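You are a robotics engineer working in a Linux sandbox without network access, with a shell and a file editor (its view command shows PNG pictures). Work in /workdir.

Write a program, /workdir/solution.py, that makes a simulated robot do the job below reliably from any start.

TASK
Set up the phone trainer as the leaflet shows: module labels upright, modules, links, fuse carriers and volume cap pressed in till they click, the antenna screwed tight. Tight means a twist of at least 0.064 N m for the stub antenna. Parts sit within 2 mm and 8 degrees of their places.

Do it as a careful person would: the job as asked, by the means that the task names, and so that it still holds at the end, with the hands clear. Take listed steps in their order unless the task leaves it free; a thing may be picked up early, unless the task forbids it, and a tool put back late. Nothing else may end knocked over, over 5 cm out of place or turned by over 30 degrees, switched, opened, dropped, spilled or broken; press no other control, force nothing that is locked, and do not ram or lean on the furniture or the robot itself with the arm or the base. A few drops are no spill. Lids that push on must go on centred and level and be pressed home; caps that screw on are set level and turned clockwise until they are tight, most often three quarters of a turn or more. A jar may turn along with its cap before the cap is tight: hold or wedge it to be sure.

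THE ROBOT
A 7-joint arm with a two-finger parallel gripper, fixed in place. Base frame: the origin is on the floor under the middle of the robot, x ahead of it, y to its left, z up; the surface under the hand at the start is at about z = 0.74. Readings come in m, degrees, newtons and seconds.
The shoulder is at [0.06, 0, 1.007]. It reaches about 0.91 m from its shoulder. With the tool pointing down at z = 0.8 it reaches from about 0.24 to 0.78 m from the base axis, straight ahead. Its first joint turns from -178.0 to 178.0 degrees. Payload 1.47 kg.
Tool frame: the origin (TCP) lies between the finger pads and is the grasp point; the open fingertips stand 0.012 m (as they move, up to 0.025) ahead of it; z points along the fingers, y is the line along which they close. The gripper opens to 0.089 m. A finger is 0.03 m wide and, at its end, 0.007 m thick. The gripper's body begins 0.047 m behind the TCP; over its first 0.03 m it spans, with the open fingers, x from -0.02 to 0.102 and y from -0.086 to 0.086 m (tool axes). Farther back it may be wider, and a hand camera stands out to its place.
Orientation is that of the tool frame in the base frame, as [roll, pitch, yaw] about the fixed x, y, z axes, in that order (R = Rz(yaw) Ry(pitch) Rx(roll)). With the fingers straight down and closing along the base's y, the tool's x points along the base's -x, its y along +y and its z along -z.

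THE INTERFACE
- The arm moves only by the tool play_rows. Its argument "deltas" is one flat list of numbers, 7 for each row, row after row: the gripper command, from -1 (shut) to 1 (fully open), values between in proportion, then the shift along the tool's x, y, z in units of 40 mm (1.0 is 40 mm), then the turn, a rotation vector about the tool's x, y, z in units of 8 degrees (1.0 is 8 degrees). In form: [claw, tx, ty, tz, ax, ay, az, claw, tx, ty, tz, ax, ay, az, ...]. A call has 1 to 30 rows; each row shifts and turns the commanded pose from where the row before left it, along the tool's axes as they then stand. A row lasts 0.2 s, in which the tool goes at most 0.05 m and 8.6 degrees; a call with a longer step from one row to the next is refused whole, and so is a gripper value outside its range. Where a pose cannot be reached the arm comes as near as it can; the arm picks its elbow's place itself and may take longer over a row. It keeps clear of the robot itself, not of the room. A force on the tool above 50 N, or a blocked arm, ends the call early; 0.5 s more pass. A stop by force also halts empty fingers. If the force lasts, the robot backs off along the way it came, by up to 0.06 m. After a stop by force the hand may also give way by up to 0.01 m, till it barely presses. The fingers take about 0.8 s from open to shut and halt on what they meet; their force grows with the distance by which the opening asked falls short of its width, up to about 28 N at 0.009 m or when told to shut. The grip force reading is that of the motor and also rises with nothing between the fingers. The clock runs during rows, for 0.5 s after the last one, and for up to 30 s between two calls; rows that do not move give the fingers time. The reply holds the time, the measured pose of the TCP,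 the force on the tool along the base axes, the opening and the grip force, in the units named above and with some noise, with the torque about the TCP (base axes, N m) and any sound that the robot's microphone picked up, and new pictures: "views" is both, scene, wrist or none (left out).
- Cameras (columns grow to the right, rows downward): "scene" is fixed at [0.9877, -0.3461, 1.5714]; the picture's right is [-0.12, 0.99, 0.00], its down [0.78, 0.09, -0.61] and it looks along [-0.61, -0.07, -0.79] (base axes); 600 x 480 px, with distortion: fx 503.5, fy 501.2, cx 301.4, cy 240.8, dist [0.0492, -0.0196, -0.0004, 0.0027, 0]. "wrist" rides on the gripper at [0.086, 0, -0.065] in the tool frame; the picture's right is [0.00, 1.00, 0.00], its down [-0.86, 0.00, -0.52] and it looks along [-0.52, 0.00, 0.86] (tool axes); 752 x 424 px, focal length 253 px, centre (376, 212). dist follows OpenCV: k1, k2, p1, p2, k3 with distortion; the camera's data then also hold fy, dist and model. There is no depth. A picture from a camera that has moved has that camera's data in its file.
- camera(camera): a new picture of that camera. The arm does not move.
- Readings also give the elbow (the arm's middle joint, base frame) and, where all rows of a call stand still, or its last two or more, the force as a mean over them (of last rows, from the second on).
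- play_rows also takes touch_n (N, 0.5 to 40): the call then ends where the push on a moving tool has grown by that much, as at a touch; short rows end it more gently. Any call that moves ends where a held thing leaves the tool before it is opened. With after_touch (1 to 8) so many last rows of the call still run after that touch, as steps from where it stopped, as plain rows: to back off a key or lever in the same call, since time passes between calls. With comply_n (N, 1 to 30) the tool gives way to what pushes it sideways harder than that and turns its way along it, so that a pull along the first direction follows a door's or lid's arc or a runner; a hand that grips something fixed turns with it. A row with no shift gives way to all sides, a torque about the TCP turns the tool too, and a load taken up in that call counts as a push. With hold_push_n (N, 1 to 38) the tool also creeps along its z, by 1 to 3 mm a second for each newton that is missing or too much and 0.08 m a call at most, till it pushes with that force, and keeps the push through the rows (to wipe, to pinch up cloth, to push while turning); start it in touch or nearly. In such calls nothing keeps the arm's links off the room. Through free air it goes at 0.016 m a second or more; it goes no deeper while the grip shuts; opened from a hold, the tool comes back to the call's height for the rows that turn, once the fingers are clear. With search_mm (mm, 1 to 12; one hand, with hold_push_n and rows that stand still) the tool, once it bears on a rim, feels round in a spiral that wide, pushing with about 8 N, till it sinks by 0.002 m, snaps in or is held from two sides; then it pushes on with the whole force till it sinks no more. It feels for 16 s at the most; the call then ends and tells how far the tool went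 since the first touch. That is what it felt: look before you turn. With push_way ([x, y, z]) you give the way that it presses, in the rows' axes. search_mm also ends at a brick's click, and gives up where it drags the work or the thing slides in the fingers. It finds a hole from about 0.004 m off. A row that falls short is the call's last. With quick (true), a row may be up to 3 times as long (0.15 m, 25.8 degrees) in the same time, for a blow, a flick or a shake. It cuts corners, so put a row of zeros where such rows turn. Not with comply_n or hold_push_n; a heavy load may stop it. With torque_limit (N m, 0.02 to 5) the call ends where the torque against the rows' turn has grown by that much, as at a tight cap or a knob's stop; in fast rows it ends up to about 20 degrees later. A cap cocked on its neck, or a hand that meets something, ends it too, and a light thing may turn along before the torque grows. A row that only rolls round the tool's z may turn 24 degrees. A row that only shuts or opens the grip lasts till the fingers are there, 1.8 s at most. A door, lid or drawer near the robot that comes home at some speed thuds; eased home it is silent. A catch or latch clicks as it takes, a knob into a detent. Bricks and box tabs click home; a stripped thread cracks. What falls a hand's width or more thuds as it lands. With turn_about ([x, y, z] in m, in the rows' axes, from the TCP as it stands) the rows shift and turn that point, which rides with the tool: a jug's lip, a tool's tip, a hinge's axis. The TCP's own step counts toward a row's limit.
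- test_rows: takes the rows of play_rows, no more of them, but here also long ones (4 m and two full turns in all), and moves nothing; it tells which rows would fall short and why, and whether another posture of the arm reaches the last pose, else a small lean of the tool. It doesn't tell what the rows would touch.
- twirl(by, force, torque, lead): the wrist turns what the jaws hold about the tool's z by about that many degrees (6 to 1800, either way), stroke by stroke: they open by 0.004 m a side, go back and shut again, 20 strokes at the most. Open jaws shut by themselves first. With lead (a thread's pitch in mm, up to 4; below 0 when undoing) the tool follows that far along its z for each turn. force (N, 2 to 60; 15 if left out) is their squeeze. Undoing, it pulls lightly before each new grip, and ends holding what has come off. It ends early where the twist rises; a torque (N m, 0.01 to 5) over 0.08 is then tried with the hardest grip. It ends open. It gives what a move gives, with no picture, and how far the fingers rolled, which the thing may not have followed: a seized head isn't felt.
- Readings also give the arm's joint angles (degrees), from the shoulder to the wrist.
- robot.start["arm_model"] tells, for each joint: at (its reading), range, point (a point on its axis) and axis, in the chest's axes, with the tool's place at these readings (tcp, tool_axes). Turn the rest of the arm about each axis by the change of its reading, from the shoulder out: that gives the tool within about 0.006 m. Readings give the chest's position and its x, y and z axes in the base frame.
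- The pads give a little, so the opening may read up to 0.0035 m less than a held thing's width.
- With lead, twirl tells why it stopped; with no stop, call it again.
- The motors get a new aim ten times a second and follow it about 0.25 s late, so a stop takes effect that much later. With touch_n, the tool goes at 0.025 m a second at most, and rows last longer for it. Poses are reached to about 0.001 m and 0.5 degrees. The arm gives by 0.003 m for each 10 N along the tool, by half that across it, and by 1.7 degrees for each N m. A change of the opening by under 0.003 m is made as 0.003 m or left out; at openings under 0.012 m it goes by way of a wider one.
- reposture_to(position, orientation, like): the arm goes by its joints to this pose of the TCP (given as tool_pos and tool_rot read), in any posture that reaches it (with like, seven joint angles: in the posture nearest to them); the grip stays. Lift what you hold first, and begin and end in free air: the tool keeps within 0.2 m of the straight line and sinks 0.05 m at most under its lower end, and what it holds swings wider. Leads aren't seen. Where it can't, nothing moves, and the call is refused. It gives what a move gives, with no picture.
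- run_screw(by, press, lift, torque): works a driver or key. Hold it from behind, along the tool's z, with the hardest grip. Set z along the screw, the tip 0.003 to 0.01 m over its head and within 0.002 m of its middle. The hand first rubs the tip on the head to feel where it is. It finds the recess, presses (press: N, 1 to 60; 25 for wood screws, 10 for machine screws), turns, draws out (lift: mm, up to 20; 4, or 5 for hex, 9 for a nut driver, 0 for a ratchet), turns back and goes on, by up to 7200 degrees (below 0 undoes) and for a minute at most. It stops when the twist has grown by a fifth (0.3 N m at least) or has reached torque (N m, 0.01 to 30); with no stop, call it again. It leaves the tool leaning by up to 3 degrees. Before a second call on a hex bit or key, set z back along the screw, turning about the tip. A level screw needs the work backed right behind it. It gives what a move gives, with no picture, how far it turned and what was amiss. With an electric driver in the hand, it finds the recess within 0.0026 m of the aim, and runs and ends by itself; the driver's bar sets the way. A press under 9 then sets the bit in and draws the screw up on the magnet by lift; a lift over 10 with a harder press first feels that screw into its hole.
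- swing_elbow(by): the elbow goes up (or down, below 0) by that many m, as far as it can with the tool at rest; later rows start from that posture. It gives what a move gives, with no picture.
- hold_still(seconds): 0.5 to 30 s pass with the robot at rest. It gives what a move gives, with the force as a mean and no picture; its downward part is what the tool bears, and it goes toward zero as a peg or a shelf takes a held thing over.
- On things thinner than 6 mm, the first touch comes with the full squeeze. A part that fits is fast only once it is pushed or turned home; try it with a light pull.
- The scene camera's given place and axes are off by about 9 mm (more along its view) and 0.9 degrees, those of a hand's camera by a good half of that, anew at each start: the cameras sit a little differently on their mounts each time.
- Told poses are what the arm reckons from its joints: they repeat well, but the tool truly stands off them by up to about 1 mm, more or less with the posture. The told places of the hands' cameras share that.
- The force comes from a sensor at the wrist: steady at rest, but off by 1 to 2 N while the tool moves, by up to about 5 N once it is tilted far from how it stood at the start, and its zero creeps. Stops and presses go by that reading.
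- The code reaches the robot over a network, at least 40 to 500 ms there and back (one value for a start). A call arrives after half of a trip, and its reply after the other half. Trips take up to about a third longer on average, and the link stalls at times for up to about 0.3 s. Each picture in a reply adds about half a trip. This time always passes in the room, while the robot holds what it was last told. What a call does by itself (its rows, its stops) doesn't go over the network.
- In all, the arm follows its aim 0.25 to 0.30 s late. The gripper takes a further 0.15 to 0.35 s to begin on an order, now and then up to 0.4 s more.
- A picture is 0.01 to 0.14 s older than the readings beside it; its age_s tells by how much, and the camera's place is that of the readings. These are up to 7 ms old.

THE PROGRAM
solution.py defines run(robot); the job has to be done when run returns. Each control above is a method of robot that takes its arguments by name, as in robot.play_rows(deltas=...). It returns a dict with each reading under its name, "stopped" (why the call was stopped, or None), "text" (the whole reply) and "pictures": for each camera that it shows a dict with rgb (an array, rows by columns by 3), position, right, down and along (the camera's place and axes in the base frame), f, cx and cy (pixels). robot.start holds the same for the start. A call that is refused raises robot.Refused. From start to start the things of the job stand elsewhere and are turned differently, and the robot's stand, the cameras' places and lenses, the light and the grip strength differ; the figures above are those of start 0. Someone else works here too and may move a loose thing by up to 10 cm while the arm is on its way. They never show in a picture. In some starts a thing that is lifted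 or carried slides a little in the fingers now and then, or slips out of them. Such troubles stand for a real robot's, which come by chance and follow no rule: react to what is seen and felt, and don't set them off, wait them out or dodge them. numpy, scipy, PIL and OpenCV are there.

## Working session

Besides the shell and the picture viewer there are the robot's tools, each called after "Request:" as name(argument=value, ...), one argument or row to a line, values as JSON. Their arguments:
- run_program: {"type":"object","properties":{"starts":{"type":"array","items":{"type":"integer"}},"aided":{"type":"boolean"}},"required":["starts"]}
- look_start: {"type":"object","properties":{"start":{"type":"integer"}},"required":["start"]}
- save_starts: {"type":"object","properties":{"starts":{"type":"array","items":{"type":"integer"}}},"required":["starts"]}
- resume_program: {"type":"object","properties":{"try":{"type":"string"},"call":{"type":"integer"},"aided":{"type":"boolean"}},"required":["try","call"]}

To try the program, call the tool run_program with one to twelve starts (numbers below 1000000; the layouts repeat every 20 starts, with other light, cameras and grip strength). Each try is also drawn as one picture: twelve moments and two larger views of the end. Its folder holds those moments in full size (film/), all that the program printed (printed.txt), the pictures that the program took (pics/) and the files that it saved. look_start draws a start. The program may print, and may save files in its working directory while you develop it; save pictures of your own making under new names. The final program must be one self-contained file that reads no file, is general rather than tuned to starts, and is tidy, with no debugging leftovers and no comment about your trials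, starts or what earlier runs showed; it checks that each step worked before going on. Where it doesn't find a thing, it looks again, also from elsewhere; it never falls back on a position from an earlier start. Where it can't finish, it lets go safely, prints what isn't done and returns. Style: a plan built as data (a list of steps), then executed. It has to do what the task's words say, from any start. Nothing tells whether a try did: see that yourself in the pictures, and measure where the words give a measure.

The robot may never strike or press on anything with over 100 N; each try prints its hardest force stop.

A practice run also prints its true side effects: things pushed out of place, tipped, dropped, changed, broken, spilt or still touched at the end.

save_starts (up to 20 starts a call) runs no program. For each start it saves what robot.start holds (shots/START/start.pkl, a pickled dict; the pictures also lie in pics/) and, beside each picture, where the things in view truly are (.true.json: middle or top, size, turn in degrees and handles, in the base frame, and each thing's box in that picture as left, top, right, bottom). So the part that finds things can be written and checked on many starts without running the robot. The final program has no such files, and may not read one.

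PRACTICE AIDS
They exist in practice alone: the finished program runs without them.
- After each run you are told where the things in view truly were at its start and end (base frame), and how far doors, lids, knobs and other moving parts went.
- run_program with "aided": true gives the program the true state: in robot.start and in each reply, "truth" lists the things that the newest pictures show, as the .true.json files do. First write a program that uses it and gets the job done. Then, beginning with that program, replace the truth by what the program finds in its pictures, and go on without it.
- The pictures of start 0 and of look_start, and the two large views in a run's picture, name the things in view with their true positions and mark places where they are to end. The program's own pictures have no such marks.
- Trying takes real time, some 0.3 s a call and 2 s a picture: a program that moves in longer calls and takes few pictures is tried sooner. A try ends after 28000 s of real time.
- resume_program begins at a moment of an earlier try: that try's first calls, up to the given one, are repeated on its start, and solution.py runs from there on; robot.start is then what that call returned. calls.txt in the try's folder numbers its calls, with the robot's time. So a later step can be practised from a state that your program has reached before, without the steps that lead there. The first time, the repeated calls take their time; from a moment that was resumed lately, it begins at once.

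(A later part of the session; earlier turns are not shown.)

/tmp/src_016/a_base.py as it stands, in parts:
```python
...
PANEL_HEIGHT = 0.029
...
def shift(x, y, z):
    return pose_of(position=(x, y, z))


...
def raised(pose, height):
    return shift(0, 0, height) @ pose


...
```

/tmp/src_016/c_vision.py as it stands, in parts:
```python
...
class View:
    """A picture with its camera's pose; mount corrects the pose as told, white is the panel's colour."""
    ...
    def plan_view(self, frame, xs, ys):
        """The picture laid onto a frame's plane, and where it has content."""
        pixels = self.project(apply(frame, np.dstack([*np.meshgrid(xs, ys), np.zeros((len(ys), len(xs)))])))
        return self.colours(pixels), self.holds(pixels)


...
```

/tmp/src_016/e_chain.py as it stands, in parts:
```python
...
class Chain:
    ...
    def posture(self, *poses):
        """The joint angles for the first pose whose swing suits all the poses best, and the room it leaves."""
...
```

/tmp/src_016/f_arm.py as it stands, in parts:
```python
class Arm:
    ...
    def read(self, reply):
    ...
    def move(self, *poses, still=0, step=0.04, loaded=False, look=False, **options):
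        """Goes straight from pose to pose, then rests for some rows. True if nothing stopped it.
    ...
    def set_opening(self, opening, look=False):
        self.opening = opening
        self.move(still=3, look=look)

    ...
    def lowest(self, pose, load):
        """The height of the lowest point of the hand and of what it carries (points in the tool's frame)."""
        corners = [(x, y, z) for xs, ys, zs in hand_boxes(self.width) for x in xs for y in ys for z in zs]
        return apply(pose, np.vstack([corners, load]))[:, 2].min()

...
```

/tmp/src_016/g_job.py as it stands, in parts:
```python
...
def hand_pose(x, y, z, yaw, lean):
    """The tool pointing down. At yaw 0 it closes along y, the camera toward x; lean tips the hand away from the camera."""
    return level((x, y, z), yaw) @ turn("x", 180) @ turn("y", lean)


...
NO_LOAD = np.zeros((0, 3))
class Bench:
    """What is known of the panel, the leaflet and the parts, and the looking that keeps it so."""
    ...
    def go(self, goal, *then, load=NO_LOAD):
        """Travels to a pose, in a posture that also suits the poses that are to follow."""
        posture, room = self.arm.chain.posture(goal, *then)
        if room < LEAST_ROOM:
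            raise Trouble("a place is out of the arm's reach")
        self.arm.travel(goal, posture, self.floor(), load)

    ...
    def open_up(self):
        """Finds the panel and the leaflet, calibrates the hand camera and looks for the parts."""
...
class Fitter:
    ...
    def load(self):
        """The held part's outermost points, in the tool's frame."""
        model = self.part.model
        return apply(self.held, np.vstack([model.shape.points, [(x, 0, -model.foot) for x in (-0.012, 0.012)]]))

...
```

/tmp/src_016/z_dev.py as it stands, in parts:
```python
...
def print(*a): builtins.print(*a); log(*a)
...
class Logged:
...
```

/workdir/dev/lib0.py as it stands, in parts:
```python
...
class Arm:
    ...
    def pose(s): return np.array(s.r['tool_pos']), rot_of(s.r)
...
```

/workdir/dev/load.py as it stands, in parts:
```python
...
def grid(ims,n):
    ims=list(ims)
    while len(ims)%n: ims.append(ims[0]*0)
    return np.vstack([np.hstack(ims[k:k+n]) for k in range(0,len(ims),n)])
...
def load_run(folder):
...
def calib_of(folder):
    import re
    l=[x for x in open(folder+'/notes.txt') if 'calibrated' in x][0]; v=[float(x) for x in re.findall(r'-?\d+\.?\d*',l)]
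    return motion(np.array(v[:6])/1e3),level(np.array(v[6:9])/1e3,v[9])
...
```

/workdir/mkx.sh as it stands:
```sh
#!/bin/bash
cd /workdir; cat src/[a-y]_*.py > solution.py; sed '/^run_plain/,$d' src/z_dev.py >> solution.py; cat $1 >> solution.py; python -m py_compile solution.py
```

View /workdir/dev/a.png

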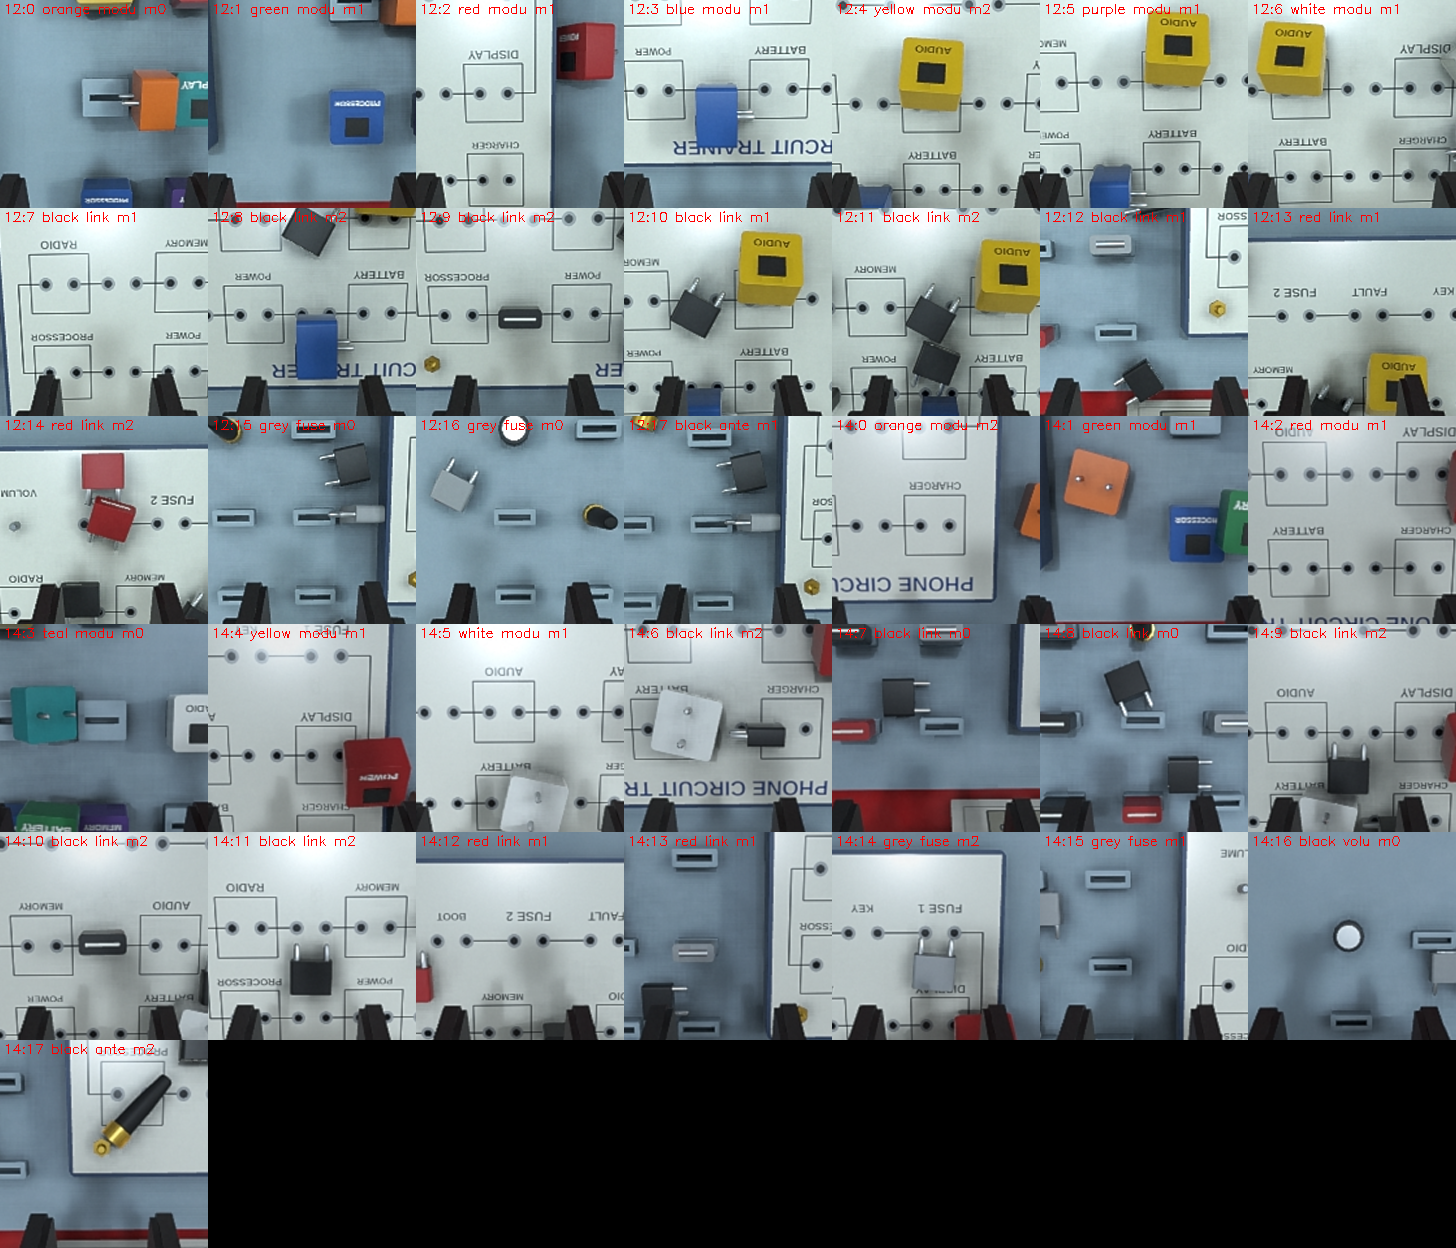

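View /workdir/dev/b.png

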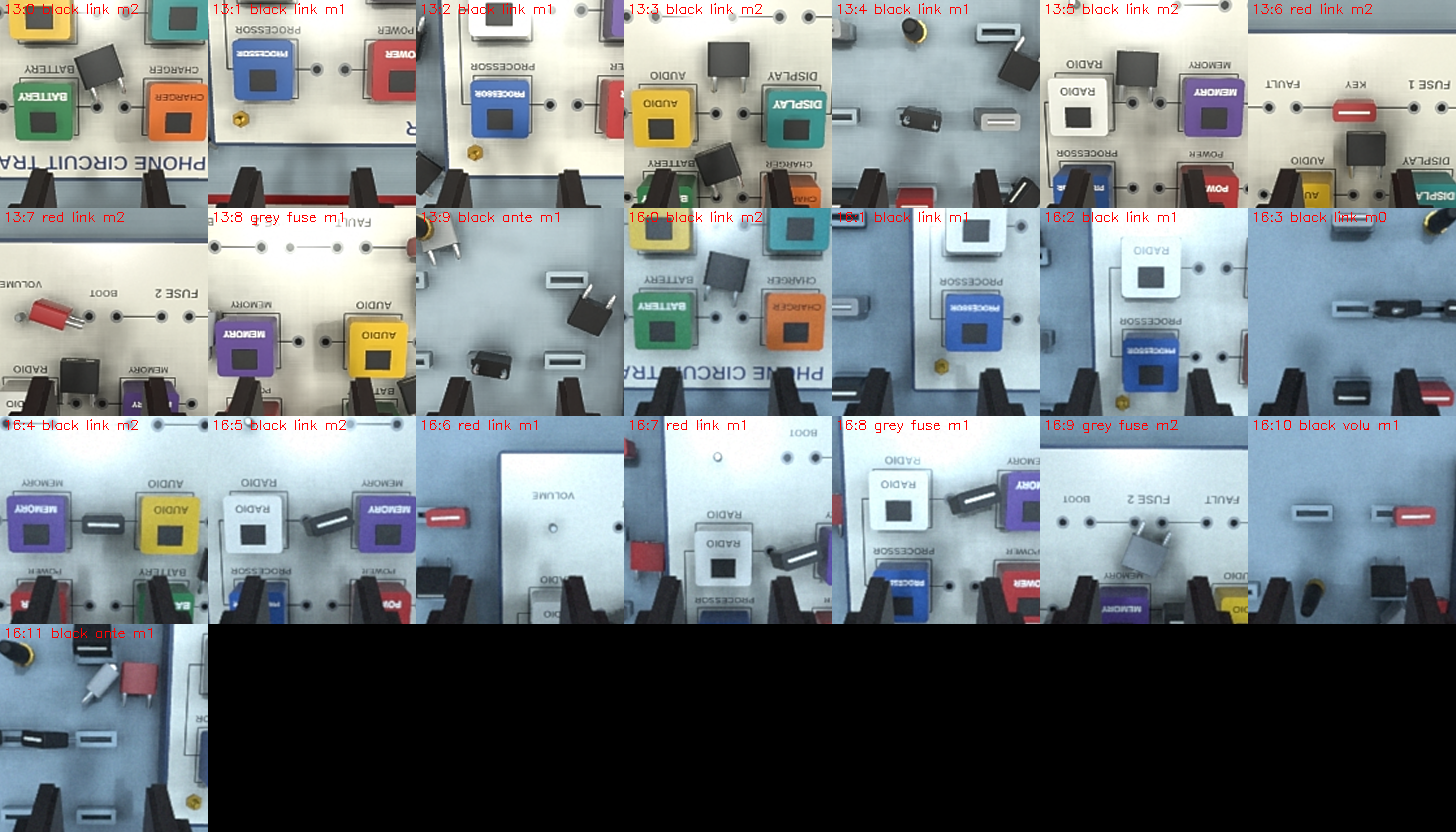

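```bash
cd /workdir && cat > dev/x_lean.py <<'EOF'

def run(robot):
    import pickle
    robot = Logged(robot); bench = Bench(robot); arm = bench.arm
    try:
        bench.open_up(); arm.set_opening(0.04)
        for lean in (0, -25, -32, -38, -45, -55, 45, 55, 62, 70, 78):
            best = None
            for yaw in range(0, 360, 15):
                tool = bench.panel @ hand_pose(.44, .07, -PANEL_HEIGHT + .02, yaw, lean)
                out = (bench.panel[:3, :3].T @ -tool[:3, 2])
                if out[0] < -1e-3: continue
                j, room = arm.chain.posture(raised(tool, .09), tool)
                if j is not None and (best is None or out[0] > best[0]): best = (out[0], yaw, tool)
            if best is None: print(lean, 'no ik'); continue
            tool = best[2]
            try:
                bench.go(raised(tool, .09), tool)
                arm.move(still=2)
                r = arm.move(raised(tool, -.01), touch_n=3, look=True)
                print(lean, 'yaw', best[1], 'TCP over mat', round((arm.pose[2, 3] - bench.panel[2, 3] + PANEL_HEIGHT) * 1e3, 1), 'model', round((arm.pose[2, 3] - arm.lowest(arm.pose, NO_LOAD)) * 1e3, 1), arm.force, arm.moment, arm.joints.round())
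                if lean in (-38, 62): robot.camera(camera='scene')
                arm.move(raised(arm.pose, .1))
            except Trouble as t: print(lean, t)
    finally:
        pickle.dump(robot.log, open('log.pkl', 'wb'))
EOF
./mkx.sh dev/x_lean.py
cat > dev/v3.py <<'EOF'
exec(open('/workdir/dev/load.py').read())
ims=[]
for folder,k,j in (('runs/017_start14',11,1),('runs/017_start14',14,1),('runs/017_start14',17,1),('runs/017_start12',3,1),('runs/017_start14',6,1),('runs/017_start12',16,1)):
    R=load_run(folder); mount,panel=calib_of(folder); d=pickle.load(open(folder+'/drops.pkl','rb'))[k]
    v=View(R[d['calls'][min(j,len(d['calls'])-1)]]['pictures']['wrist'],mount); s=np.arange(-.055,.055,.00025)
    rgb,_=v.plan_view(panel@shift(d['at'][0],d['at'][1],.006 if abs(d['at'][0])<.16 else -.023),s,s[::-1]); ims.append(rgb[:,:,::-1].astype('u1'))
cv2.imwrite('dev/a.png',grid(ims,3))
EOF
python dev/v3.py
```

```text
(no output)
```

Request:
run_program(
  starts=[12],
)

```text
start 12: the program ran to its end; ended at 145 s after 65 calls; force stops 0; side effects: none; picture: runs/019_start12/film.png
truly, at the start (base frame, m): phone trainer panel middle [0.414, -0.484, 0.764], turned 45.0 degrees; orange charger module middle [0.214, -0.67, 0.762], turned 45.0 degrees; green battery module middle [0.067, -0.704, 0.762], turned 45.0 degrees; red power module middle [0.226, -0.771, 0.762], turned 45.0 degrees; blue processor module middle [0.158, -0.613, 0.762], turned 45.0 degrees; teal display module middle [0.169, -0.715, 0.762], turned 45.0 degrees; yellow audio module middle [0.271, -0.726, 0.762], turned 45.0 degrees; purple memory module middle [0.112, -0.658, 0.762], turned 45.0 degrees; white radio module middle [0.124, -0.76, 0.762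], turned 45.0 degrees; black bridging link middle [0.486, -0.25, 0.761], turned 45.0 degrees; black bridging link middle [0.571, -0.165, 0.761], turned 45.0 degrees; black bridging link middle [0.572, -0.251, 0.761], turned 45.0 degrees; black bridging link middle [0.614, -0.209, 0.761], turned 45.0 degrees; black bridging link middle [0.573, -0.337, 0.761], turned 45.0 degrees; black bridging link middle [0.66, -0.339, 0.761], turned 45.0 degrees; red bridging link middle [0.528, -0.207, 0.761], turned 45.0 degrees
truly, at the end (base frame, m): phone trainer panel middle [0.414, -0.484, 0.764], turned 45.0 degrees; orange charger module middle [0.214, -0.67, 0.762], turned 45.0 degrees; green battery module middle [0.067, -0.704, 0.762], turned 45.0 degrees; red power module middle [0.226, -0.771, 0.762], turned 45.0 degrees; blue processor module middle [0.158, -0.613, 0.762], turned 45.0 degrees; teal display module middle [0.169, -0.715, 0.762], turned 45.0 degrees; yellow audio module middle [0.271, -0.726, 0.762], turned 45.0 degrees; purple memory module middle [0.112, -0.658, 0.762], turned 45.0 degrees; white radio module middle [0.124, -0.76, 0.762], turned 45.0 degrees; black bridging link middle [0.486, -0.25, 0.761], turned 45.0 degrees; black bridging link middle [0.571, -0.165, 0.761], turned 45.0 degrees; black bridging link middle [0.572, -0.251, 0.761], turned 45.0 degrees; black bridging link middle [0.614, -0.209, 0.761], turned 45.0 degrees; black bridging link middle [0.573, -0.337, 0.761], turned 45.0 degrees; black bridging link middle [0.66, -0.339, 0.761], turned 45.0 degrees; red bridging link middle [0.528, -0.207, 0.761], turned 45.0 degrees
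0 yaw 270 TCP over mat 22.1 model 23.2 [-0.4  0.2  0.5] [-0.04  0.01  0.  ] [-11.  44.  -0.  86.  -0.  50.  34.]
-25 yaw 0 TCP over mat 26.1 model 27.3 [-0.4  0.1  0.9] [-0.04 -0.02  0.01] [  4.  61. -17.  57.  -4.  79. -49.]
-32 yaw 0 TCP over mat 26.4 model 27.6 [-0.3  0.2  1.1] [-0.07 -0.01  0.01] [ 10.  73. -35.  42.   8.  90. -54.]
-38 yaw 15 TCP over mat 26.2 model 27.5 [-0.4  0.1  1. ] [-0.05 -0.01  0.  ] [  9.  64. -18.  56. -17.  81. -56.]
-45 yaw 15 TCP over mat 26.0 model 39.7 [-0.1  0.   0.7] [-0.07  0.03 -0.01] [ 10.  72. -19.  45. -20.  90. -56.]
-55 yaw 30 TCP over mat 35.1 model 56.3 [0.  0.2 0.1] [-0.04  0.01  0.  ] [  6.  62.  -2.  63. -49.  84. -51.]
45 yaw 195 TCP over mat 25.6 model 27.1 [-0.4  0.3  0.8] [-0.02  0.05  0.02] [ 12.  71. -23.  47. -16.  88. 124.]
55 yaw 210 TCP over mat 24.2 model 25.6 [-0.5  0.5  0.6] [-0.03  0.05  0.01] [  8.  64.  -4.  62. -48.  83. 130.]
62 yaw 210 TCP over mat 22.5 model 24.1 [-0.9  0.1  0.5] [-0.08  0.03  0.01] [ 11.  70.  -8.  56. -48.  88. 129.]
70 yaw 210 TCP over mat 20.1 model 22.0 [-0.6  0.3  0.6] [-0.06  0.01  0.01] [ 11.  77.  -4.  47. -56.  96. 130.]
78 yaw 210 TCP over mat 30.5 model 19.6 [0.2 0.5 0. ] [-0.04  0.01  0.02] [ 18.  84. -21.  39. -46.  98. 124.]
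```

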